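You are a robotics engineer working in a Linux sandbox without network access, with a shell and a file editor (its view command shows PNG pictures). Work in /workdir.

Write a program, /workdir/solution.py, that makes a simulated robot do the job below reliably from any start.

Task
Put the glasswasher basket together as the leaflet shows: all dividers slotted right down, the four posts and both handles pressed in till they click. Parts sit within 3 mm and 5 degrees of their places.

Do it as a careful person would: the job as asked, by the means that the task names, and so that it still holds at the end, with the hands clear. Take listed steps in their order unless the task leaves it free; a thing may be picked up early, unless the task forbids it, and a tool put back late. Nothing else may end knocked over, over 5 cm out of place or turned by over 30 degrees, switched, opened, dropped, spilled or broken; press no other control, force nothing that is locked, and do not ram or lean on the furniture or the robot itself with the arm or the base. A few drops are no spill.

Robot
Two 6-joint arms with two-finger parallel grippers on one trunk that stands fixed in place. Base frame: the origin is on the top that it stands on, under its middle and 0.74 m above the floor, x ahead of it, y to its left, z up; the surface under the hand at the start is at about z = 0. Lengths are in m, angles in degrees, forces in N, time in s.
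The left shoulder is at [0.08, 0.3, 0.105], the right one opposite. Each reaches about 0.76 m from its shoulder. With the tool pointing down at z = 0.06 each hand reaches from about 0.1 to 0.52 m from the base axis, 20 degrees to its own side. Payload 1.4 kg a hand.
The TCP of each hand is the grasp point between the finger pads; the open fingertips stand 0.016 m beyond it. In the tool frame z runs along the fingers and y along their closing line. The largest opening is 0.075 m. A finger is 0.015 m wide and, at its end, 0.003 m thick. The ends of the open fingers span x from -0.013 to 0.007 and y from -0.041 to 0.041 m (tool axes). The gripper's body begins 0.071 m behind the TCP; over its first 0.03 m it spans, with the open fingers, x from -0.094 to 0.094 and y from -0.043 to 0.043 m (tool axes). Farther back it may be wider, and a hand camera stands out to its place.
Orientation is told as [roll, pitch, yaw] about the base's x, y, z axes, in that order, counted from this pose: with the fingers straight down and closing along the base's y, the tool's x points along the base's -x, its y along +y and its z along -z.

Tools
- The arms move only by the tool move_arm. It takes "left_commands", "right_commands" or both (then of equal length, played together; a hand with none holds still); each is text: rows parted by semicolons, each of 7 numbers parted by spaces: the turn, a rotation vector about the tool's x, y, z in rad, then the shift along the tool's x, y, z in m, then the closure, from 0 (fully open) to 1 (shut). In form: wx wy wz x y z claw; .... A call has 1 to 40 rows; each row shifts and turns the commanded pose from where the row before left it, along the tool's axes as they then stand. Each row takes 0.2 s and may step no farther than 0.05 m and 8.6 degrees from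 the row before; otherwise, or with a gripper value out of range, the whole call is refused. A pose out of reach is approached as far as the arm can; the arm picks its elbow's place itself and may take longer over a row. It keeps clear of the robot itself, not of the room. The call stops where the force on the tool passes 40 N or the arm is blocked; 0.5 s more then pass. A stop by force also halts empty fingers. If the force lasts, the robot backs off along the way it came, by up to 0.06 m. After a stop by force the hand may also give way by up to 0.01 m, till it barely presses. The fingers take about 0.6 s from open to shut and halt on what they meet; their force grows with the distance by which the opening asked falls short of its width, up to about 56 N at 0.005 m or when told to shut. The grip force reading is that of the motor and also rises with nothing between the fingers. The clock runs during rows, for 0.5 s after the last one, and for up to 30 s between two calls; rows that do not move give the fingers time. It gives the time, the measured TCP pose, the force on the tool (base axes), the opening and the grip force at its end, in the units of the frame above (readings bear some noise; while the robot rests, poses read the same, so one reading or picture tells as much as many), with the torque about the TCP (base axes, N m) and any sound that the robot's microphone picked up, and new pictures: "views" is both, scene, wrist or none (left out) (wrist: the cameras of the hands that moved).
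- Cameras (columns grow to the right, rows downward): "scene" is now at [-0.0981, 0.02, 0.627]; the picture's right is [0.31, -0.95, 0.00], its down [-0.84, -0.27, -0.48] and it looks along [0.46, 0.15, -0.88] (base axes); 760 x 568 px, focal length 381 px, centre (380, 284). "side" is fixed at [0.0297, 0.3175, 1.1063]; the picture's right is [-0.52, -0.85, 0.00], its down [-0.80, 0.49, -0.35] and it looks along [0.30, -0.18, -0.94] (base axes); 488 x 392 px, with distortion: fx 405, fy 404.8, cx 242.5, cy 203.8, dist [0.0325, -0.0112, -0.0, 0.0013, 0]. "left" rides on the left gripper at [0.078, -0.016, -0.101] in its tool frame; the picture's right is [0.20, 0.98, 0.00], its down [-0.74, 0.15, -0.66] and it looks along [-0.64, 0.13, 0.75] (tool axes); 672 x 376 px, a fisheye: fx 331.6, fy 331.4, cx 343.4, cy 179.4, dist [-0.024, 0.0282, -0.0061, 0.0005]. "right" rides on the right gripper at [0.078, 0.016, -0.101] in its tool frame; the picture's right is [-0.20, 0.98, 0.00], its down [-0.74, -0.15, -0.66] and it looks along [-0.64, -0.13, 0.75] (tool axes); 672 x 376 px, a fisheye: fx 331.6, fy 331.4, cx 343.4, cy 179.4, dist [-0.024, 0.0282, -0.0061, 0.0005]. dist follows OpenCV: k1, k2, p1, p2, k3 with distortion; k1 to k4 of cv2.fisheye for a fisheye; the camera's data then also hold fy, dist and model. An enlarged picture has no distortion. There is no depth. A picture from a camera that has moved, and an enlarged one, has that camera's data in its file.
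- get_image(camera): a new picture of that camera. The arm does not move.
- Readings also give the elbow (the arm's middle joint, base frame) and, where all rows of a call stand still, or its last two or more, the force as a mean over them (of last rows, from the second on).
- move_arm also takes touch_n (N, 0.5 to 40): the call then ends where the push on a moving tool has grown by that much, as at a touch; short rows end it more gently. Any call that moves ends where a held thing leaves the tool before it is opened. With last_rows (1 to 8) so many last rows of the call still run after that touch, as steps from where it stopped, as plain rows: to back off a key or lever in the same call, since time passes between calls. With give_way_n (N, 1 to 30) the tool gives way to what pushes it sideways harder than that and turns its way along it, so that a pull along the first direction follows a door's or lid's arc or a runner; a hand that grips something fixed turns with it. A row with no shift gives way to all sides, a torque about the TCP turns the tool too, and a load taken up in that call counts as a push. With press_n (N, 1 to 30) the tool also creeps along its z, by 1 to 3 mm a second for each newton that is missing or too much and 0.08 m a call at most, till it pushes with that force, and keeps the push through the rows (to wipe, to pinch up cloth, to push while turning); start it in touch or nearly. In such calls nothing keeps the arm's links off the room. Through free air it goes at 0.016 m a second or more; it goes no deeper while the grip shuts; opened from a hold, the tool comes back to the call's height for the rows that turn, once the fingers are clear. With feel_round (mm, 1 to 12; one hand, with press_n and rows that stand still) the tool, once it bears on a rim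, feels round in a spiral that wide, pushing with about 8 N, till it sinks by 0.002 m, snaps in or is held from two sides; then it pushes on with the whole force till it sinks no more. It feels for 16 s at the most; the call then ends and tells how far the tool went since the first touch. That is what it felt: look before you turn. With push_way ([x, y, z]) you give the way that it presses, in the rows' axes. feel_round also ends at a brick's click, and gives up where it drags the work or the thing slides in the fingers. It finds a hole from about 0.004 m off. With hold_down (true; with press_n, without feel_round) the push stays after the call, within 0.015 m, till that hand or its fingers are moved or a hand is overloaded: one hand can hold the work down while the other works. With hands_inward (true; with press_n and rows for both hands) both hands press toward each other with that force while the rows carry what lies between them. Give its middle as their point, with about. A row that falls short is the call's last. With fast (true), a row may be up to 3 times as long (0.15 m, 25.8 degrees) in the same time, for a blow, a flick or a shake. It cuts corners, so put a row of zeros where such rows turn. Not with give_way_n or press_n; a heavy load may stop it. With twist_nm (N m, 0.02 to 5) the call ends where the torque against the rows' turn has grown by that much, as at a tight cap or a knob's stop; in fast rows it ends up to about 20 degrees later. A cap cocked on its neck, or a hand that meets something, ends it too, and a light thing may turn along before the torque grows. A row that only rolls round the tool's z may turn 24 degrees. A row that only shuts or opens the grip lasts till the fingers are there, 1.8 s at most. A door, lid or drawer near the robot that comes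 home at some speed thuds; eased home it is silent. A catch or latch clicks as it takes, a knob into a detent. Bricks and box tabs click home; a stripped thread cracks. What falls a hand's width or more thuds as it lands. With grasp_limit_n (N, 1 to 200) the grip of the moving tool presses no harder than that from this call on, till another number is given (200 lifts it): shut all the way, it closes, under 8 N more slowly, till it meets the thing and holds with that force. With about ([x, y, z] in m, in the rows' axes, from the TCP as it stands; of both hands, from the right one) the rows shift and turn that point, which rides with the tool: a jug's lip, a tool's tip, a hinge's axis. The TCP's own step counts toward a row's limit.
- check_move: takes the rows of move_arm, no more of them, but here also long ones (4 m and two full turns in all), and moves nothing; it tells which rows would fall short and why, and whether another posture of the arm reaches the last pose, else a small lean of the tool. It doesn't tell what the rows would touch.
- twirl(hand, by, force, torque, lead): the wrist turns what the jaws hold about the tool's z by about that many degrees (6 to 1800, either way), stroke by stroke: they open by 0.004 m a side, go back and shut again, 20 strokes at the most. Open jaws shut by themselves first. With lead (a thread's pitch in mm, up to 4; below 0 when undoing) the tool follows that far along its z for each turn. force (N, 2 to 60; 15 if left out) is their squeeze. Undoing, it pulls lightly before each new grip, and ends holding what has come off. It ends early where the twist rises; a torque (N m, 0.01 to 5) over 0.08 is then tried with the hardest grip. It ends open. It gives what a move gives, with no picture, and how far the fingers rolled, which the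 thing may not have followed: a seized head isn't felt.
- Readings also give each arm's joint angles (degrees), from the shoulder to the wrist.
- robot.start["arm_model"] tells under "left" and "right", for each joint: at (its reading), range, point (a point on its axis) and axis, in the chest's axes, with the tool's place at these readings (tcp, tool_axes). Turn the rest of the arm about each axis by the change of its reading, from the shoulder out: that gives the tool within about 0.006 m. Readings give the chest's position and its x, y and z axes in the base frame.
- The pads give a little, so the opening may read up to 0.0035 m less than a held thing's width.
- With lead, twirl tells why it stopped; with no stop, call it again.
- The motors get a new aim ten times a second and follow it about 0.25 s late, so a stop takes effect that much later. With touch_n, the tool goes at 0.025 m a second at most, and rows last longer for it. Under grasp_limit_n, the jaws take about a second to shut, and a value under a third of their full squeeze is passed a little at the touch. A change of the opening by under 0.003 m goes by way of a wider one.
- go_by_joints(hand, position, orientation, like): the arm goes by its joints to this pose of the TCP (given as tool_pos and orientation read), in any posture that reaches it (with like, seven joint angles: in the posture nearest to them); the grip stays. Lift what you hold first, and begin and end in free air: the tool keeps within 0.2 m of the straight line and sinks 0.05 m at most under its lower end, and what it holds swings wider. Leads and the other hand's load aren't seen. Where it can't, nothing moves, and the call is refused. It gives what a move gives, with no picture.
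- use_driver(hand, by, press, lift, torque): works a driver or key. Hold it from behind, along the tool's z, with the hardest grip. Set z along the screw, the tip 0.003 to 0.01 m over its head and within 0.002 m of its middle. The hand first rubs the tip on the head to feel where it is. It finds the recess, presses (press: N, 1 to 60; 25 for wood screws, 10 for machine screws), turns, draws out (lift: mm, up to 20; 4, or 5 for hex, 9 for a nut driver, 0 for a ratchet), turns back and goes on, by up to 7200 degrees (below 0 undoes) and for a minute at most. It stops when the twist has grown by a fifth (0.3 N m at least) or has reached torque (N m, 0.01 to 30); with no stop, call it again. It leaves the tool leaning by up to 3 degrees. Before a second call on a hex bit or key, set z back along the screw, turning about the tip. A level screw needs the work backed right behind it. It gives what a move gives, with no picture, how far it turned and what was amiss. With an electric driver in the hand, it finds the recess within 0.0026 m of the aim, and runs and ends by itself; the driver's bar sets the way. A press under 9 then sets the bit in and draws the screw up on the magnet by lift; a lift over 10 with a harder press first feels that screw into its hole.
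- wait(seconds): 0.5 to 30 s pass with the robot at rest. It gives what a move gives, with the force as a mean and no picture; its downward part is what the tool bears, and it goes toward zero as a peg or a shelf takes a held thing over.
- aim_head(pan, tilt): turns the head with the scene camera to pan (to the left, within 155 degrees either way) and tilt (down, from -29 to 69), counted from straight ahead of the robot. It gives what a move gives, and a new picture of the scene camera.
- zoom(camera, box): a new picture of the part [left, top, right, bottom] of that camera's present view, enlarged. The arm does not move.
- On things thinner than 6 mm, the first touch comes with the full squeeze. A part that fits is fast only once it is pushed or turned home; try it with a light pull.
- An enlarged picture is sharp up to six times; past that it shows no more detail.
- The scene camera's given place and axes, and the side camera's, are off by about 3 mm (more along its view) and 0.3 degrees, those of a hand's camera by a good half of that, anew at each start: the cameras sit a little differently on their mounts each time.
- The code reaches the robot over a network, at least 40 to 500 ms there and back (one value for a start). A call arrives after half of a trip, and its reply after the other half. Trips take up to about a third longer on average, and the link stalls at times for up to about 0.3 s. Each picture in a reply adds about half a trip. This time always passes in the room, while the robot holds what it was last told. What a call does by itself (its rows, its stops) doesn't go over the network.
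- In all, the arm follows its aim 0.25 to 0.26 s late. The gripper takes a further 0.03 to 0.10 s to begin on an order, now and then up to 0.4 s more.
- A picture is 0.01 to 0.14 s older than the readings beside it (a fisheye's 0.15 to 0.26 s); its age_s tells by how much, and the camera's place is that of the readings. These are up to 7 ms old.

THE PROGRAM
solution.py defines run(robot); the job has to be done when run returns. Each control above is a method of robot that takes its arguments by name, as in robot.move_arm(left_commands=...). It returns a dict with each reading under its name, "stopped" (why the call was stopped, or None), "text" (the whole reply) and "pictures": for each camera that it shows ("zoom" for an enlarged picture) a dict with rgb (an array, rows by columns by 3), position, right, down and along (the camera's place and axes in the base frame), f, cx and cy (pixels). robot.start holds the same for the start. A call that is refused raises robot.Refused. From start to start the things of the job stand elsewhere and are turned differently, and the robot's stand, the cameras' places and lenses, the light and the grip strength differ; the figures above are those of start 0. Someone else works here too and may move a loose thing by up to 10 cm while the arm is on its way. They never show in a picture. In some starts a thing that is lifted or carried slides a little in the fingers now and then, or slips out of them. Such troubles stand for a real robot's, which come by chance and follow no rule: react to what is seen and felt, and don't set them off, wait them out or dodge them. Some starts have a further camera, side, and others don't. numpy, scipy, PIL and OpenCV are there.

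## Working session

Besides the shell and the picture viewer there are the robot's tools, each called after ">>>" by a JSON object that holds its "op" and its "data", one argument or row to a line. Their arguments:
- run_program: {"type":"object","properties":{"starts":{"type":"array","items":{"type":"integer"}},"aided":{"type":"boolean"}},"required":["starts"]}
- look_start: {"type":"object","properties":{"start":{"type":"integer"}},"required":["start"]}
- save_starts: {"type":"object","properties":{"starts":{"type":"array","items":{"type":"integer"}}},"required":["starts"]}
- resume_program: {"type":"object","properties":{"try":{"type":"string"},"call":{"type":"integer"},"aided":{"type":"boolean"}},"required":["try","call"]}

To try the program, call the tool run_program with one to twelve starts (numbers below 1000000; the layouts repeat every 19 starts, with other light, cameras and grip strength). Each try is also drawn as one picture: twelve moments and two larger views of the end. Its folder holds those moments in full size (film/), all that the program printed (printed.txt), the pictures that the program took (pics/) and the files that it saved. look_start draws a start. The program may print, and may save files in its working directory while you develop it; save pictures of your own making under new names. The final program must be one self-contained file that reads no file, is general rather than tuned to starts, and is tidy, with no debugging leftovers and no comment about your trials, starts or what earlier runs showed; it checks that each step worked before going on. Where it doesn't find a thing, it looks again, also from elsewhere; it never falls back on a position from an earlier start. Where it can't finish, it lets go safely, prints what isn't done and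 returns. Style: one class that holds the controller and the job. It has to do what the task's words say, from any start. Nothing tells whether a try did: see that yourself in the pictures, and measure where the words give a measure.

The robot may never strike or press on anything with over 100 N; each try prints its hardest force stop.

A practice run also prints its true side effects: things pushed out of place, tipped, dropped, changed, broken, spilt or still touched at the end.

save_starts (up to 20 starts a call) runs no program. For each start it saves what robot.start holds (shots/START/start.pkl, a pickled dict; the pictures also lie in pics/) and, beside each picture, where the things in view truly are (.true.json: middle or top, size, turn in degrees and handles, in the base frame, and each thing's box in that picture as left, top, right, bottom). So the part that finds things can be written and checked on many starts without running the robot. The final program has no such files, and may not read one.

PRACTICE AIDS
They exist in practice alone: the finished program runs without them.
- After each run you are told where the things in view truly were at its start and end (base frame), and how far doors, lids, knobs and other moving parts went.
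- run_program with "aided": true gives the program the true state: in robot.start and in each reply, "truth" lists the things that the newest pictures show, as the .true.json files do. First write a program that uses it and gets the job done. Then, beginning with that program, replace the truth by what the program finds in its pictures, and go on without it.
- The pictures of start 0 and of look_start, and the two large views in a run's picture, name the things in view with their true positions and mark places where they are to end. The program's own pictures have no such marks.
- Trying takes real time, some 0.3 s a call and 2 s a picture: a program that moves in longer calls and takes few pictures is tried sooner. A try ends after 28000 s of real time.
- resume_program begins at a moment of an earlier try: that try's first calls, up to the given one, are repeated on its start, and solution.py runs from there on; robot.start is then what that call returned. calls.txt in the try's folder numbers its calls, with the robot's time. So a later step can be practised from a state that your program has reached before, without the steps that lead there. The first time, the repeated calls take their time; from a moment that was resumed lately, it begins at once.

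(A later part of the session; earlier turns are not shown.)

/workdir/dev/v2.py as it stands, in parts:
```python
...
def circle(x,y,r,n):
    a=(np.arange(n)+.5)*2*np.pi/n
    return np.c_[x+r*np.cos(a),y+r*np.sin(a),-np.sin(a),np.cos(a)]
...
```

View /workdir/tmp/a.png

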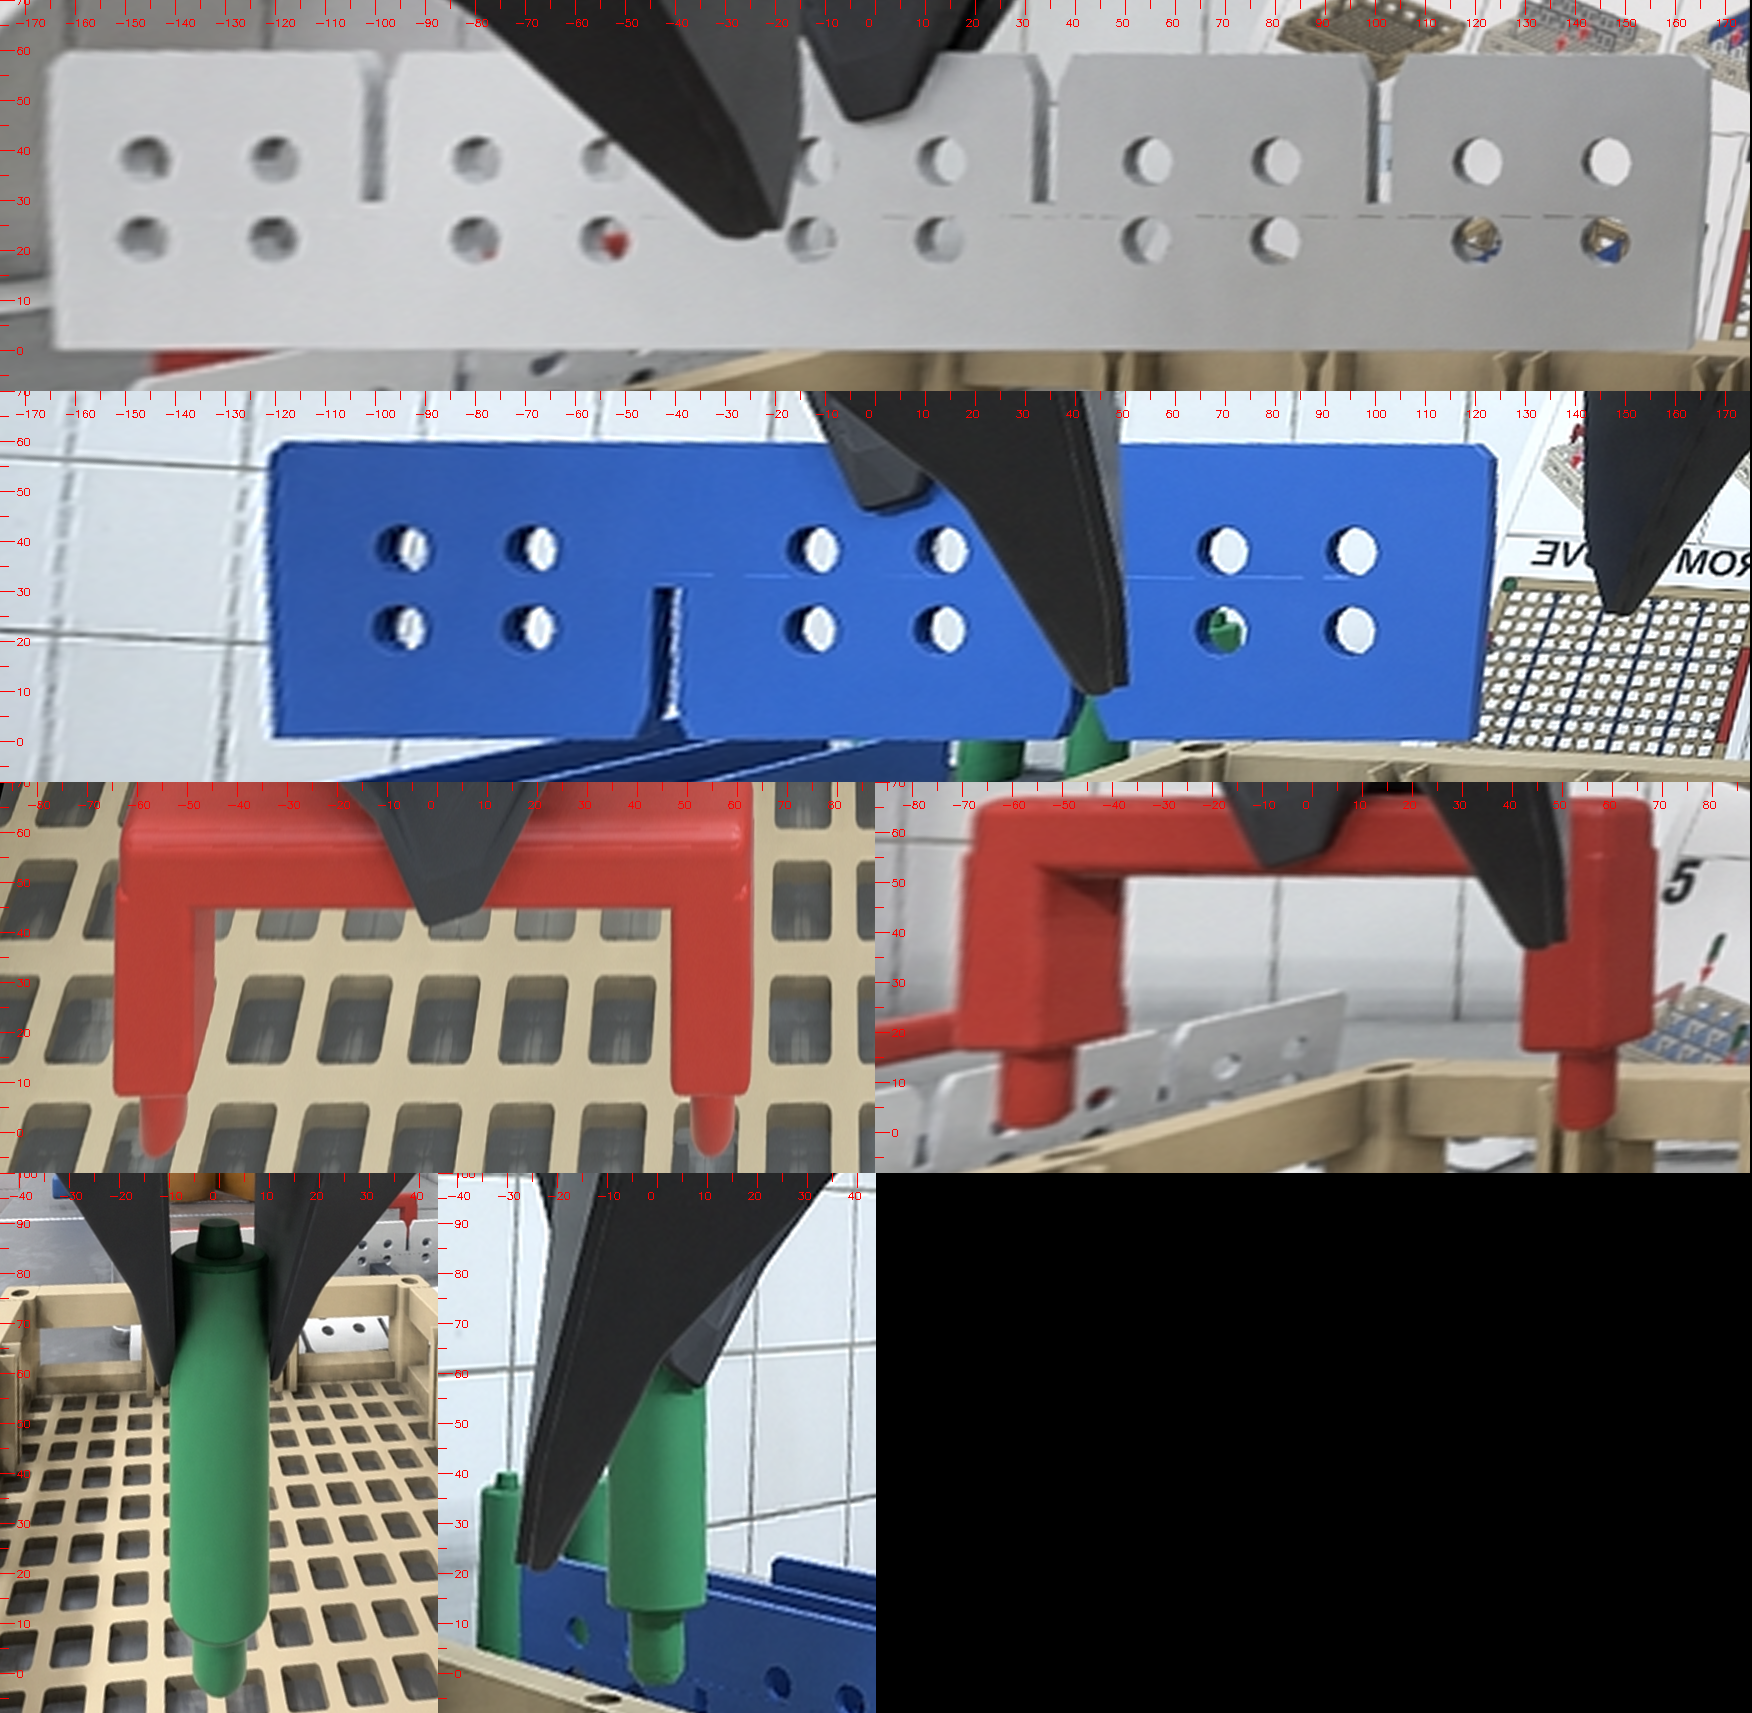

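```bash
mkdir -p /workdir/src; cd /workdir/src; cat > a_geometry.py <<'E'
"""Puts the glasswasher basket together: long dividers, cross dividers, handles, posts.

Things are found by their colour and measured by fitting the edges of their known shapes to
pictures.  The same fits tell where each hand truly is, which its readings do not.  A part
that no single arm can both fetch and fit is passed from hand to hand.  Poses are 4 x 4
matrices in metres; the drawings of the shapes are in millimetres.
"""
from itertools import product
from types import SimpleNamespace as Record

import cv2
import numpy as np
from scipy.spatial.distance import cdist
from scipy.spatial.transform import Rotation

MM = 1e-3
DEG = np.pi / 180
X, Y, Z = np.eye(3)
SIGNS = (-1, 1)


# ---------------------------------------------------------------- poses

def unit(v):
    return v / (np.linalg.norm(v, axis=-1, keepdims=True) + 1e-12)


def dot(a, b):
    return (a * b).sum(-1)


def pose(place=(0, 0, 0), turn=(0, 0, 0)):
    """Pose, or array of poses, from a place and a rotation vector."""
    place, turn = np.broadcast_arrays(np.array(place, float), np.array(turn, float))
    T = np.zeros(place.shape[:-1] + (4, 4))
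    rotations = Rotation.from_rotvec(turn.reshape(-1, 3).copy()).as_matrix()
    T[..., :3, :3] = rotations.reshape(place.shape + (3,))
    T[..., :3, 3] = place
    T[..., 3, 3] = 1
    return T


def turn_of(T):
    return Rotation.from_matrix(T[..., :3, :3]).as_rotvec()


def frame(place, axes):
    return pose(place, Rotation.from_matrix(np.transpose(axes)).as_rotvec())


def apply(T, points):
    return np.asarray(points) @ np.swapaxes(T[..., :3, :3], -1, -2) + (
        T[:3, 3] if T.ndim == 2 else T[..., None, :3, 3])


def flat(x, y, z=0, yaw=0):
    return pose(np.multiply((x, y, z), MM), yaw * DEG * Z)


def between(A, B, step, angle=6 * DEG):
    """Poses on the straight way from A to B, without A."""
    shift, turn = (inv(A) @ B)[:3, 3], turn_of(inv(A) @ B)
    count = int(max(np.linalg.norm(shift) / step, np.linalg.norm(turn) / angle)) + 1
    share = np.arange(1, count + 1)[:, None] / count
    return list(A @ pose(share * shift, share * turn))


inv = np.linalg.inv
HAND_DOWN = pose(turn=np.pi * Y)
E
cat > b_shapes.py <<'E'


# ---------------------------------------------------------------- shapes
# An edge sample holds its place, its direction, the normals of the two faces that meet in it
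# and the radius by which it is rounded.  A box holds its middle and its half sizes.

def along(corners, step):
    """Places and directions along an anticlockwise outline."""
    corners = np.array(corners, float)
    samples = []
    for a, b in zip(corners, np.roll(corners, -1, 0)):
        count = round(np.linalg.norm(b - a) / step)
        samples += [np.r_[a + (b - a) * (i + .5) / count, unit(b - a)] for i in range(count)]
    return np.array(samples)


def round_hole(x, y, radius, count):
    angle = (np.arange(count) + .5) * 2 * np.pi / count
    cos, sin = np.cos(angle), np.sin(angle)
    return np.c_[x + radius * cos, y + radius * sin, sin, -cos]


def rectangle(x, y, half_x, half_y):
    return [(x + a * half_x, y + b * half_y) for a, b in ((-1, -1), (1, -1), (1, 1), (-1, 1))]


def mirrored(half):
    return half + [(-x, z) for x, z in half[::-1]]


def plate(outline, holes, half, rounding=0):
    """Edges and inside test of an upright plate."""
    s = np.vstack([along(outline, 4)] + [round_hole(*hole, 8) for hole in holes])
    zero = np.zeros(len(s))
    out = np.c_[s[:, 3], zero, -s[:, 2]]
    edges = [np.c_[np.c_[s[:, 0], zero + side * (half - rounding), s[:, 1]] - rounding * out,
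                   s[:, 2], zero, s[:, 3], out, zero, zero + side, zero, zero + rounding]
             for side in SIGNS]
    mask = np.zeros((400, 1600), np.uint8)
    cv2.fillPoly(mask, [np.int32(np.array(outline) * 4 + (800, 40))], 1)
    for x, z, radius in holes:
        cv2.circle(mask, (int(x * 4 + 800), int(z * 4 + 40)), int(radius * 4), 0, -1)

    def inside(p):
        column = np.clip(p[..., 0] * 4 + 800.5, 0, 1599).astype(int)
        row = np.clip(p[..., 2] * 4 + 40.5, 0, 399).astype(int)
        return (mask[row, column] > 0) & (np.abs(p[..., 1]) < half)
    return np.vstack(edges), inside


def turned(profile, x=0):
    """Edges and inside test of an upright round thing; the profile lists (radius, height)."""
    profile = np.array(profile, float)
    steps = np.diff(profile, axis=0)
    normals = unit(steps[:, ::-1] * (1, -1))
    edges = []
    for cos, sin, *_ in round_hole(0, 0, 1, 24):
        plane = np.array([(cos, sin, 0), Z])
        edges += [np.r_[x * X + corner @ plane, -sin, cos, 0, a @ plane, b @ plane, 0]
                  for corner, a, b in zip(profile[1:], normals, normals[1:])
                  if a[0] * b[1] > a[1] * b[0]]
    for (radius, low), (flare, height) in zip(profile, steps):
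        if flare == 0:
            edges += [np.r_[x, 0, z, Z, a, np.cross(Z, a), radius]
                      for z in np.arange(low + 1, low + height, 2) for a in (X, Y, -X, -Y)]

    def inside(p):
        heights = profile[:, 1] + 1e-6 * np.arange(len(profile))
        return np.hypot(p[..., 0] - x, p[..., 1]) < np.interp(p[..., 2], heights, profile[:, 0])
    return np.array(edges), inside


def shape(name, colour, bodies, boxes, spots, **more):
    """Spots are places on the thing that show its colour."""
    edges = np.vstack([edges for edges, _ in bodies])
    edges[:, [0, 1, 2, 12]] *= MM
    return Record(name=name, colour=colour, edges=edges, boxes=np.array(boxes) * MM,
                  inside=[inside for _, inside in bodies if inside],
                  spots=np.array(spots) * MM, **more)


def part(name, colour, bodies, boxes, spots, thickness, holds, tilts, turns, **more):
    """A part with its grips (poses of the hand on it), its symmetries and balls that fill it."""
    grips = [flat(x, 0, z) @ pose(turn=-tilt * DEG * Y) @ HAND_DOWN
             for (x, z), tilt in product(holds, tilts)]
    balls = []
    for x, _, z, half_x, half_y, half_z in boxes:
        spread = [np.linspace(-1, 1, int(half / 12) + 2) * max(half - half_y, 0)
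                  for half in (half_x, half_z)]
        balls += [(x + a, 0, z + b, half_y) for a, b in product(*spread)]
    return shape(name, colour, bodies, boxes, spots, thickness=thickness * MM,
                 grips=np.array(grips), balls=np.unique(balls, axis=0) * MM,
                 turns=np.array([flat(0, 0, 0, 360 * i / turns) for i in range(turns)]), **more)


def divider(name, colour, half, slots, slots_up, cells, holds):
    notch = [(-5.5, 0), (-2.4, 7), (-2.4, 30), (2.4, 30), (2.4, 7), (5.5, 0)]
    cuts = [(slot + x, z) for slot in slots for x, z in notch]
    end = [(half - 2.7, 0), (half, 57), (half - 3, 60)]
    outline = end + [(x, 60 - z) for x, z in cuts[::-1]] if slots_up else cuts + end
    holes = [(cell + x, z, 5) for cell in cells for x in (-13, 13) for z in (22, 38)]
    spots = [(x, 0, z) for x in np.linspace(6 - half, half - 6, 5) for z in (12, 55)]
    return part(name, colour, [plate(mirrored(outline), holes, 2)], [(0, 0, 30, half, 2, 30)],
                spots, 4, [(x, 53) for x in holds], range(0, 51, 10), 2, pins=[], entry=66 * MM)


def handle():
    outline = mirrored([(47, 52), (47, 16), (63, 16), (63, 66)])
    pin = [(0, 0), (3.2, 0), (4.3, 2), (4.3, 16), (0, 16)]
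    bodies = [plate(outline, [], 7, 1.5)] + [turned(pin, side * 54.7) for side in SIGNS]
    boxes = [(0, 0, 59, 63, 7, 7)] + [(side * 55, 0, 33, 8, 7, 33) for side in SIGNS]
    spots = [(x, 0, z) for x in (-57, 57) for z in (35, 61)] + [(x, 0, 61) for x in (-20, 20)]
    return part('handle', 'red', bodies, boxes, spots, 14,
                [(x, 61) for x in range(-54, 55, 9)], range(0, 61, 10), 2,
                pins=[-54.7 * MM * X, 54.7 * MM * X], entry=16 * MM)


def post():
    profile = [(0, 0), (4, 0), (5.2, 2), (5.2, 14), (10, 14), (10, 84), (5, 84), (3.8, 92), (0, 92)]
    return part('post', 'green', [turned(profile)], [(0, 0, 46, 10, 10, 46)],
                [(0, 0, z) for z in (30, 55, 80)], 20,
                [(0, z) for z in (46, 61, 76)], range(10, 61, 10), 24,
                pins=[0 * X], entry=14 * MM)


def basket():
    """The edges of the basket are those of the faces that look up."""
    outer, inner = along(rectangle(0, 0, 184.3, 141.6), 6), along(rectangle(0, 0, 168.2, 125.95), 6)
    rim = np.vstack([outer, inner * (1, 1, -1, -1)])
    rim = rim[(np.abs(rim[:, 0]) < 158) | (np.abs(rim[:, 1]) < 116)]
    sockets = np.vstack([round_hole(a * x, b * y, radius, 16) for a, b in product(SIGNS, SIGNS)
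                         for x, y, radius in ((173, 130.72, 5.47), (176, 54.7, 4.6))])
    floor = np.vstack([along(rectangle((i - 7) * 22.4, (j - 5.5) * 20.96, 7.82, 7.33), 15)
                       for i, j in product(range(15), range(12))]) * (1, 1, -1, -1)
    edges = [(x, y, z, dx, dy, 0, dy, -dx, 0, 0, 0, 1, 0)
             for samples, z in ((rim, 71.7), (sockets, 72), (floor, 6.4)) for x, y, dx, dy in samples]
    boxes = []
    for side in SIGNS:
        boxes += [(0, side * 134, 36, 184, 7.5, 35), (side * 176, 0, 36, 7.5, 141, 35)]
        boxes += [(x, side * 121, 38, 7, 5, 32) for x in (-100.8, -33.6, 33.6, 100.8)]
        boxes += [(side * 163, y, 38, 5, 7, 32) for y in (-42, 42)]
    spots = [(x, y, z) for x, y, *_ in along(rectangle(0, 0, 178, 136), 45) for z in (10, 72)]
    return shape('basket', 'beige', [(np.array(edges), None)], boxes, spots)


BASKET, HANDLE, POST = basket(), handle(), post()
LONG = divider('long divider', 'white', 167, (33.6, 100.8), True, (-133.5, -67.2, 0, 67.2, 133.5),
               (-125, -80, -55, -15, 0, 15, 55, 80, 125))
CROSS = divider('cross divider', 'blue', 123.5, (42,), False, (-83.5, 0, 83.5),
                (-85, -65, -18, 0, 18, 65, 85))

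# The leaflet's steps, each with the places of its parts in the basket.
STEPS = [(LONG, [flat(0, y, 6.4) for y in (-42, 42)]),
         (CROSS, [flat(x, 0, 6.4, 90) for x in (-100.8, -33.6, 33.6, 100.8)]),
         (HANDLE, [flat(x, 0, 56, 90) for x in (-176, 176)]),
         (POST, [flat(a * 173, b * 130.72, 58) for a, b in product(SIGNS, SIGNS)])]

# How the racks of the two pans hold the parts.
ROW = (-67.5, -22.5, 22.5, 67.5)
RACKS = [[(LONG, flat(0, y, 4)) for y in (-65, -15)] + [(HANDLE, flat(x, 55, 6)) for x in (-85, 85)],
         [(CROSS, flat(-43, y, 4)) for y in ROW] + [(POST, flat(140, y, 6)) for y in ROW]]
PAN = Record(boxes=np.array([(0, 0, 12, 185, 100, 12)]) * MM)
E
cat > c_vision.py <<'E'


# ---------------------------------------------------------------- pictures
# A group is a list of (shape, pose) that move as one.  A view is an undistorted picture with
# its camera, and with the things (a group) and balls that may hide something in it.

def camera_pose(picture):
    return frame(picture['position'], [picture['right'], picture['down'], picture['along']])


def white_balance(rgb):
    """Channel gains that make the commonest near-grey tone grey."""
    pixels = rgb[::4, ::4].reshape(-1, 3).astype(float)
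    pixels = pixels[(pixels.min(1) > 50) & (pixels.max(1) < 245)]
    tones = pixels / pixels.mean(1, keepdims=True)
    grey = np.ones(3)
    for share in (60, 40, 30):
        off = np.linalg.norm(tones - grey, axis=1)
        grey = np.median(tones[off <= np.percentile(off, share)], axis=0)
    return np.float32(1 / grey)


def tint(rgb, colour):
    """How well pixels show a colour; from about 1 up they do."""
    r, g, b = np.moveaxis(rgb, -1, 0)
    light = (r + g + b) / 3 + 12
    if colour == 'beige':
        redness = (r - g) / light
        return np.minimum(((r + g) / 2 - b) / light / .12,
                          np.minimum(redness / .06 + 1.6, (.36 - redness) / .1))
    if colour == 'white':
        return np.minimum(2 - np.ptp(rgb, axis=-1) / light / .14, light / 100)
    if colour == 'red':
        return (r - np.maximum(g, b)) / light / .5
    if colour == 'green':
        return (g - np.maximum(r, b)) / light / .18
    return (b - np.maximum(r, g)) / light / .3


def project(view, points):
    local = apply(inv(view.pose), points)
    return local[..., :2] / np.maximum(local[..., 2:], MM) * view.focal + view.centre, local


def placed(T, group):
    return [(thing, T @ local) for thing, local in group]


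def corners_of(group):
    signs = np.array(list(product(SIGNS, repeat=3)))
    return np.vstack([apply(T, box[:3] + signs * box[3:]) for thing, T in group for box in thing.boxes])


def hidden(points, eye, things=(), balls=()):
    """Which points have a thing or a ball between them and the eye."""
    result = np.zeros(len(points), bool)
    for thing, T in things:
        start = apply(inv(T), points)
        ray = (apply(inv(T), eye) - start + 1e-12)[:, None]
        low, high = ((thing.boxes[:, :3] + side * thing.boxes[:, 3:] - start[:, None]) / ray
                     for side in SIGNS)
        enter, leave = np.minimum(low, high).max(2), np.maximum(low, high).min(2)
        result |= ((enter < leave) & (enter > 0) & (enter < 1)).any(1)
    if len(balls):
        middles, reach = balls[:, :3] - eye, np.linalg.norm(points - eye, axis=1)
        depth = unit(points - eye) @ middles.T
        near = dot(middles, middles) - depth ** 2 < balls[:, 3] ** 2
        result |= (near & (depth > .04) & (depth < reach[:, None])).any(1)
    return result


def outline(thing, eye):
    """Place, direction and outward side of the edges that bound a thing as seen from the eye."""
    edges = thing.edges
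    sight = unit(eye - edges[:, :3])
    a, b = dot(sight, edges[:, 6:9]), dot(sight, edges[:, 9:12])
    if thing is BASKET:
        edges = edges[(b > .15) & ~hidden(edges[:, :3], eye, [(thing, pose())])]
        return edges[:, :3], edges[:, 3:6], edges[:, 6:9]
    edges, sight, a, b = (values[a * b < 0] for values in (edges, sight, a, b))
    out = unit(np.abs(b)[:, None] * edges[:, 6:9] + np.abs(a)[:, None] * edges[:, 9:12])
    points = edges[:, :3] + edges[:, 12:] * out
    steps = np.outer(SIGNS, np.geomspace(.8, 130, 26)).reshape(-1, 1)
    rays = (points / MM + .6 * out)[:, None] + steps * sight[:, None]
    free = ~np.any([inside(rays).any(1) for inside in thing.inside], axis=0)
    return points[free], edges[free, 3:6], out[free]


def visible_edges(group, T, view):
    """The outlines that a view shows of a group at T, in the group's own frame."""
    eye, rows = view.pose[:3, 3], []
    for index, (thing, local) in enumerate(group):
        points, direction, out = outline(thing, apply(inv(T @ local), eye))
        others = view.things + placed(T, group[:index] + group[index + 1:])
        free = ~hidden(apply(T @ local, points), eye, others, view.balls)
        telling = (points[:, 2] > .05) | (thing is not BASKET)
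        rows.append(np.c_[apply(local, points), direction @ local[:3, :3].T, out @ local[:3, :3].T,
                          np.full(len(points), index), telling][free])
    return np.vstack(rows)


def match_edges(group, edges, T, view, width):
    """Looks across each edge, up to width away, for the border of its thing's colour."""
    pixels, local = project(view, apply(T, edges[:, :3]))
    tangent, outward = (project(view, apply(T, edges[:, :3] + 1e-4 * edges[:, i:i + 3]))[0] - pixels
                        for i in (3, 6))
    tangent = unit(tangent)
    normal = tangent[:, ::-1] * (-1, 1)
    spread = dot(outward, normal)
    limit = np.array(view.image.shape[1::-1]) - 4
    seen = (local[:, 2] > .02) & ((pixels > 3) & (pixels < limit)).all(1) & (np.abs(spread) > .04)
    normal = (normal * np.sign(spread)[:, None])[seen]
    edges, pixels, tangent = edges[seen], pixels[seen], tangent[seen]
    reach = np.clip(width * view.focal / local[seen, 2], 2, 24)
    match = Record(points=edges[:, :3], normal=normal, pixels=pixels, reach=reach,
                   owner=edges[:, 9].astype(int), telling=edges[:, 10] > 0, found=reach < 0)
    if not len(edges):
        return match
    offsets = np.arange(-2 * int(reach.max()) - 5, 2 * int(reach.max()) + 6) / 2
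    across = pixels[:, None] + offsets[:, None] * normal[:, None]
    profile = sum(cv2.remap(view.image, np.float32(across + step * tangent[:, None]), None,
                            cv2.INTER_CUBIC, borderMode=cv2.BORDER_REPLICATE) for step in (-.7, .7)) / 2
    change = profile[:, 4:-2] - profile[:, 2:-4]
    slope = np.sqrt(np.einsum('ijk,ijk->ij', change, change))
    offsets = offsets[3:-3]
    peak = (slope > np.roll(slope, 1, 1)) & (slope >= np.roll(slope, -1, 1)) & (slope > 4)
    peak &= np.abs(offsets) <= reach[:, None]
    peak[:, [0, -1]] = False
    row, column = np.nonzero(peak)
    inside, outside = profile[row, column], profile[row, column + 6]
    merit = np.sqrt(np.minimum(slope[row, column], 40)) * np.exp(-(offsets[column] / reach[row]) ** 2)
    for index, (thing, _) in enumerate(group):
        own = match.owner[row] == index
        within = tint(inside[own], thing.colour)
        if thing is BASKET:
            merit[own] *= (within > .7) & ((inside[own] - outside[own]) @ (.5, .5, -1) > 0)
        else:
            merit[own] *= (within > .8) * np.where(tint(outside[own], thing.colour) < .8 * within, 1, .4)
    score = np.zeros_like(slope)
    score[row, column] = merit
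    best = np.maximum(score.argmax(1), 1)
    a, b, c = (slope[np.arange(len(best)), best + i] for i in (-1, 0, 1))
    offset = offsets[best] + np.clip((a - c) / np.minimum(a - 2 * b + c, -1e-6), -1, 1) / 4
    match.pixels, match.found = pixels + offset[:, None] * normal, score.max(1) > 0
    return match


def refine(group, views, guess, axes, sigma, state, widths):
    """Moves a group from the guess till its edges lie on those in the views.

    The state is a turn and a shift in the frame axes; sigma tells how large they may be.
    """
    rest = inv(axes) @ guess
    weight = np.diag(1 / np.square(sigma))
    T = axes @ pose(state[3:], state[:3]) @ rest
    for stage, width in enumerate(widths):
        if stage in (0, len(widths) - 2):
            edges = [visible_edges(group, T, view) for view in views]
        matches = [match_edges(group, e, T, view, width * MM) for e, view in zip(edges, views)]
        for _ in range(3):
            matrix, vector = weight.copy(), weight @ state
            for view, m in zip(views, matches):
                points = apply(T, m.points)
                pixels, local = project(view, points)
                depth = np.maximum(local[:, 2:], MM)
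                m.error = dot(pixels - m.pixels, m.normal)
                pull = np.c_[m.normal, -dot(m.normal, local[:, :2] / depth)] * view.focal / depth
                pull = pull @ view.pose[:3, :3].T @ axes[:3, :3]
                slopes = np.c_[np.cross(apply(inv(axes), points) - state[3:], pull), pull]
                trust = m.found / (1 + (4 * m.error / m.reach) ** 2) / np.maximum(1, m.reach / 3) ** 2
                matrix += slopes.T @ (slopes * trust[:, None])
                vector += slopes.T @ (trust * m.error)
            state = state - np.linalg.solve(matrix, vector)
            T = axes @ pose(state[3:], state[:3]) @ rest
    hit, owner = np.hstack([np.array([m.found & (np.abs(m.error) < 1), m.owner])[:, m.telling]
                            for m in matches])
    seen = np.bincount(owner, minlength=len(group))
    return Record(pose=T, state=state, seen=seen, quality=hit.sum() / max(len(hit), 25),
                  qualities=np.bincount(owner, hit, len(group)) / np.maximum(seen, 1),
                  matches=matches, matrix=matrix)


def fit(group, views, guess, turn, shift, axes=None, enough=.6, tries=8):
    """Best of several refinements; turn (degrees) and shift (mm) are the doubt of the guess."""
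    axes = guess if axes is None else axes
    sigma = np.r_[np.ones(3) * turn * DEG, np.ones(3) * shift * MM]
    random = np.random.default_rng(0)
    best = refine(group, views, guess, axes, sigma, np.zeros(6), (8, 5, 3, 1.5, 1))
    for attempt in range(tries):
        if best.quality >= enough:
            break
        start = random.normal(size=6) * sigma * .8 + best.state * (attempt % 2)
        other = refine(group, views, guess, axes, sigma, start, (8, 5, 3, 1.5, 1))
        best = max(best, other, key=lambda result: result.quality)
    return best


def search(group, view, count=4):
    """The likeliest poses on the table for a group, judged by where its colours show."""
    cell, border = .005, 45
    xs, ys = np.arange(-.3, 1.15, cell), np.arange(-1, 1.1, cell)
    ground = np.stack(np.meshgrid(xs, ys, [0], indexing='ij'), -1)[:, :, 0]
    covered = np.ones(view.image.shape[:2], np.float32)
    if view.things:
        hull = cv2.convexHull(np.int32(project(view, corners_of(view.things))[0]))
        cv2.fillConvexPoly(covered, hull, 0)
    layers, spots = {}, []
    for thing, local in group:
        for x, y, z in apply(local, thing.spots):
            key = thing.colour, round(z, 3)
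            if key not in layers:
                mask = np.clip(2 * tint(view.image, thing.colour) - 1, 0, 1) * covered
                layer = cv2.remap(mask, np.float32(project(view, ground + z * Z)[0]), None, cv2.INTER_LINEAR)
                layers[key] = cv2.GaussianBlur(layer, (0, 0), .7) * (.1 if thing.colour == 'white' else 1)
            spots.append((layers[key], complex(x, y) / cell))
    peaks = []
    for yaw in np.arange(0, 360, 3) * DEG:
        score = np.zeros((len(xs) - 2 * border, len(ys) - 2 * border), np.float32)
        for layer, spot in spots:
            spot = spot * np.exp(1j * yaw) + border * (1 + 1j)
            score += layer[round(spot.real):, round(spot.imag):][:score.shape[0], :score.shape[1]]
        i, j = np.unravel_index(score.argmax(), score.shape)
        peaks.append((score[i, j], pose(ground[i + border, j + border], yaw * Z)))
    chosen = []
    for _, T in sorted(peaks, key=lambda peak: -peak[0]):
        if len(chosen) < count and all(np.abs(T - other).max() > .08 for other in chosen):
            chosen.append(T)
    return chosen
E
cat > d_arms.py <<'E'


# ---------------------------------------------------------------- arms

JOINTS = [0, 1, 3, 4, 5, 6]


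def arm_geometry(start, side):
    model = start['arm_model'][side]
    chest = frame(start['chest position'], start['chest axes'])
    arm = Record(side=side, sign=1 if side == 'left' else -1,
                 at=np.radians(model['at'])[JOINTS], limits=np.radians(model['range'])[JOINTS],
                 points=apply(chest, np.array(model['point'])[JOINTS]),
                 axes=unit(np.array(model['axis'])[JOINTS]) @ chest[:3, :3].T,
                 tool=chest @ frame(model['tcp'], model['tool_axes']))
    base, shoulder, elbow, cuff, wrist, roll = arm.points
    arm.wrist = wrist + arm.axes[4] * dot(roll - wrist, arm.axes[4])
    links = [(0, base * (1, 1, .5), shoulder, 2, .06), (1, shoulder, elbow, 5, .045),
             (2, elbow, cuff, 5, .045), (3, cuff, arm.wrist, 2, .042),
             (3, arm.wrist + .05 * arm.axes[4], arm.wrist + .075 * arm.axes[4], 2, .04)]
    arm.links = [(link, np.c_[np.linspace(a, b, count), [radius] * count])
                 for link, a, b, count, radius in links]
    return arm


def link_poses(arm, q):
    T = pose(turn=(q - arm.at)[..., None] * arm.axes)
    T[..., :3, 3] = arm.points - (T[..., :3, :3] @ arm.points[..., None])[..., 0]
    for i in range(1, 6):
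        T[..., i, :, :] = T[..., i - 1, :, :] @ T[..., i, :, :]
    return T


def tool_at(arm, q):
    return link_poses(arm, q)[..., 5, :, :] @ arm.tool


def jacobian(arm, q):
    """Shift and turn of the tool for a turn of each joint."""
    links = link_poses(arm, q)
    axes = (links[:, :3, :3] @ arm.axes[..., None])[..., 0]
    points = apply(links, arm.points[:, None])[:, 0]
    return np.c_[np.cross(axes, (links[5] @ arm.tool)[:3, 3] - points), axes].T


def joints_for(arm, tools):
    """Joint angles, with the elbow up, for tool poses; nan where they are too far away."""
    def in_plane(vector, normal):
        return dot(vector, np.cross(normal, Z)) - 1j * vector[..., 2]

    motion = tools @ inv(arm.tool)
    rotation = motion[..., :3, :3]
    base, shoulder, elbow, cuff = arm.points[:4]
    pitch_axis, swing_axis, roll_axis = arm.axes[3:]
    wrist = rotation @ arm.wrist + motion[..., :3, 3] - base
    normal = unit(np.cross(Z, wrist))
    roll = rotation @ roll_axis
    swing = unit(np.cross(normal, roll))
    root, upper, fore, neck, ahead = in_plane(np.array(
        [shoulder - base, elbow - shoulder, cuff - elbow, arm.wrist - cuff, swing_axis]), pitch_axis)
    pitch = in_plane(swing, normal) / ahead
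    span = in_plane(wrist, normal) - root - neck * pitch
    bend = (np.abs(span) ** 2 - abs(upper) ** 2 - abs(fore) ** 2) / (2 * abs(upper * fore))
    bend = np.arccos(np.where(np.abs(bend) < .97, bend, np.nan)) - np.angle(fore / upper)
    lean = np.angle(span) - np.angle(upper + fore * np.exp(1j * bend))
    own = (swing[..., None, :] @ rotation)[..., 0, :]
    q = arm.at + np.stack([
        np.arctan2(np.cross(pitch_axis, normal) @ arm.axes[0], normal @ pitch_axis),
        lean, bend, np.angle(pitch) - lean - bend,
        np.arccos(np.clip(dot(normal, roll), -1, 1)) - np.arccos(dot(pitch_axis, roll_axis)),
        np.arctan2(np.cross(own, swing_axis) @ roll_axis, own @ swing_axis)], -1)
    return (q + np.pi) % (2 * np.pi) - np.pi


def slack(arm, q):
    """Degrees left to the nearest joint limit, or to having the wrist over the base."""
    room = np.minimum(q - arm.limits[:, 0], arm.limits[:, 1] - q) / DEG
    room[..., 4] -= 12
    wrist = apply(link_poses(arm, np.nan_to_num(q))[..., 3, :, :], [arm.wrist])[..., 0, :] - arm.points[0]
    ahead = dot(wrist[..., :2], np.stack([np.cos(q[..., 0]), -np.sin(q[..., 0])], -1))
    return np.nan_to_num(np.minimum(room.min(-1), (ahead - .05) * 300), nan=-99)


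def hand_balls(sign, opening):
    """Balls (place, radius) that fill a gripper and its camera, in the tool's frame."""
    balls = []
    for z, far, count in ((14, -5, 4), (9, -12, 4), (3, -19, 4), (-6, -29, 5),
                          (-17, -43, 5), (-31, -64, 5), (-46, -90, 6)):
        radius = 1.5 + .18 * (16 - z)
        balls += [(x, side * (opening / MM / 2 + radius), z, radius) for side in SIGNS
                  for x in np.linspace(8 - radius, far + radius, count)]
    balls += [(x, y, -71, 15) for x in (-79, -55, -30, -6) for y in (-29, 0, 29)]
    balls += [(-44, 0, z, 31) for z in (-105, -135)] + [(-78, 0, -96, 19)]
    balls += [(x, -sign * 12, -115, 9) for x in (0, 20, 40, 60)] + [(86, -sign * 16, -111, 18)]
    return np.array(balls) * MM


def carried(T, balls):
    places = apply(T, balls[:, :3])
    return np.concatenate([places, np.broadcast_to(balls[:, 3:], places.shape[:-1] + (1,))], -1)


def link_balls(arm, q):
    links = link_poses(arm, q)
    return np.concatenate([carried(links[..., i, :, :], balls) for i, balls in arm.links], -2)


def gap(balls, others):
    """Least distance from each set of balls to one other set."""
    every = balls.reshape(-1, 4)
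    apart = (cdist(every[:, :3], others[:, :3]) - others[:, 3]).min(1) - every[:, 3]
    return apart.reshape(balls.shape[:-1]).min(-1)


def clearance(balls, things):
    """Least distance from each set of balls to the table and the things, up to 5 cm."""
    every = np.float32(balls.reshape(-1, 4))
    room = np.minimum(every[:, 2] - every[:, 3], .05)
    for thing, T in things:
        local = apply(np.float32(inv(T)), every[:, :3])
        low = (thing.boxes[:, :3] - thing.boxes[:, 3:]).min(0) - .05
        high = (thing.boxes[:, :3] + thing.boxes[:, 3:]).max(0) + .05
        near = np.flatnonzero(np.maximum(low - local, local - high).max(1) < every[:, 3])
        beyond = np.abs(local[near, None] - thing.boxes[:, :3]) - thing.boxes[:, 3:]
        apart = np.linalg.norm(np.maximum(beyond, 0), axis=2) + np.minimum(beyond.max(2), 0)
        room[near] = np.minimum(room[near], apart.min(1) - every[near, 3])
    return room.reshape(balls.shape[:-1]).min(-1)
E
cat > /workdir/build.sh <<'E'
#!/bin/bash
# build.sh [debug|final]: joins the sources into core.py and writes solution.py
cd /workdir; cat src/[a-z]_*.py > dev/core.py
if [ "$1" = final ]; then cp dev/core.py solution.py; elif [ -n "$1" ]; then cat dev/core.py dev/debug.py > solution.py; [ -f "dev/$1.py" ] && [ "$1" != debug ] && cat "dev/$1.py" >> solution.py; fi; true
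E
chmod +x /workdir/build.sh; /workdir/build.sh; cd /workdir/dev; cat > t1.py <<'E'
from core import *
import pickle,time
np.set_printoptions(precision=4,suppress=True,linewidth=200)
st=pickle.load(open('/workdir/shots/0/start.pkl','rb'))
for side in('left','right'):
    a=arm_geometry(st,side); rng=np.random.default_rng(0)
    q=a.at+rng.uniform(-.6,.6,(1000,6)); T=tool_at(a,q); t=time.time(); q2=joints_for(a,T); print(time.time()-t,np.nanpercentile(np.abs(q2-q)/DEG,[50,99],axis=0),np.isnan(q2).any(1).sum())
    print(slack(a,q2[:5]),link_balls(a,q).shape,hand_balls(1,.03).shape, jacobian(a,a.at))
for s in (BASKET,LONG,CROSS,HANDLE,POST): print(s.name,s.edges.shape,getattr(s,'balls',np.zeros(0)).shape,getattr(s,'grips',np.zeros(0)).shape)
E
python t1.py
```

```text
0.0010936260223388672 [[0.0009 0.0037 0.0044 0.0018 0.0003 0.0011]
 [0.0022 0.0105 0.0194 0.01   0.0017 0.0026]] 0
[ 40.4909 -22.6722  29.5403  33.0754 -25.8218] (1000, 16, 4) (86, 4) [[-0.0049  0.0123 -0.227  -0.2387  0.0013  0.0001]
 [-0.3319 -0.0001  0.0018  0.0019  0.1663 -0.044 ]
 [-0.     -0.3119 -0.2002  0.0517 -0.0022  0.0005]
 [ 0.      0.0081  0.0081  0.0081  0.9994  0.0323]
 [ 0.      1.      1.      1.     -0.0081  0.0104]
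 [-1.      0.      0.      0.     -0.0322  0.9994]]
0.0009362697601318359 [[0.0019 0.0041 0.0049 0.0025 0.0007 0.0016]
 [0.0042 0.013  0.0229 0.0129 0.0034 0.0042]] 0
[ 39.6108 -23.5338  28.6809  32.2099 -26.6771] (1000, 16, 4) (86, 4) [[-0.0039  0.0164 -0.2209 -0.2393  0.0015 -0.    ]
 [ 0.3384  0.0001 -0.002  -0.0021 -0.1663  0.044 ]
 [ 0.     -0.3184 -0.2026  0.049  -0.0009  0.0001]
 [ 0.     -0.0089 -0.0089 -0.0089 -0.9997 -0.0207]
 [ 0.      1.      1.      1.     -0.0089  0.0031]
 [ 1.      0.      0.      0.      0.0207 -0.9998]]
basket (1212, 13) (0,) (0,)
long divider (820, 13) (60, 4) (54, 4, 4)
cross divider (548, 13) (48, 4) (42, 4, 4)
handle (412, 13) (21, 4) (91, 4, 4)
post (284, 13) (5, 4) (18, 4, 4)
```

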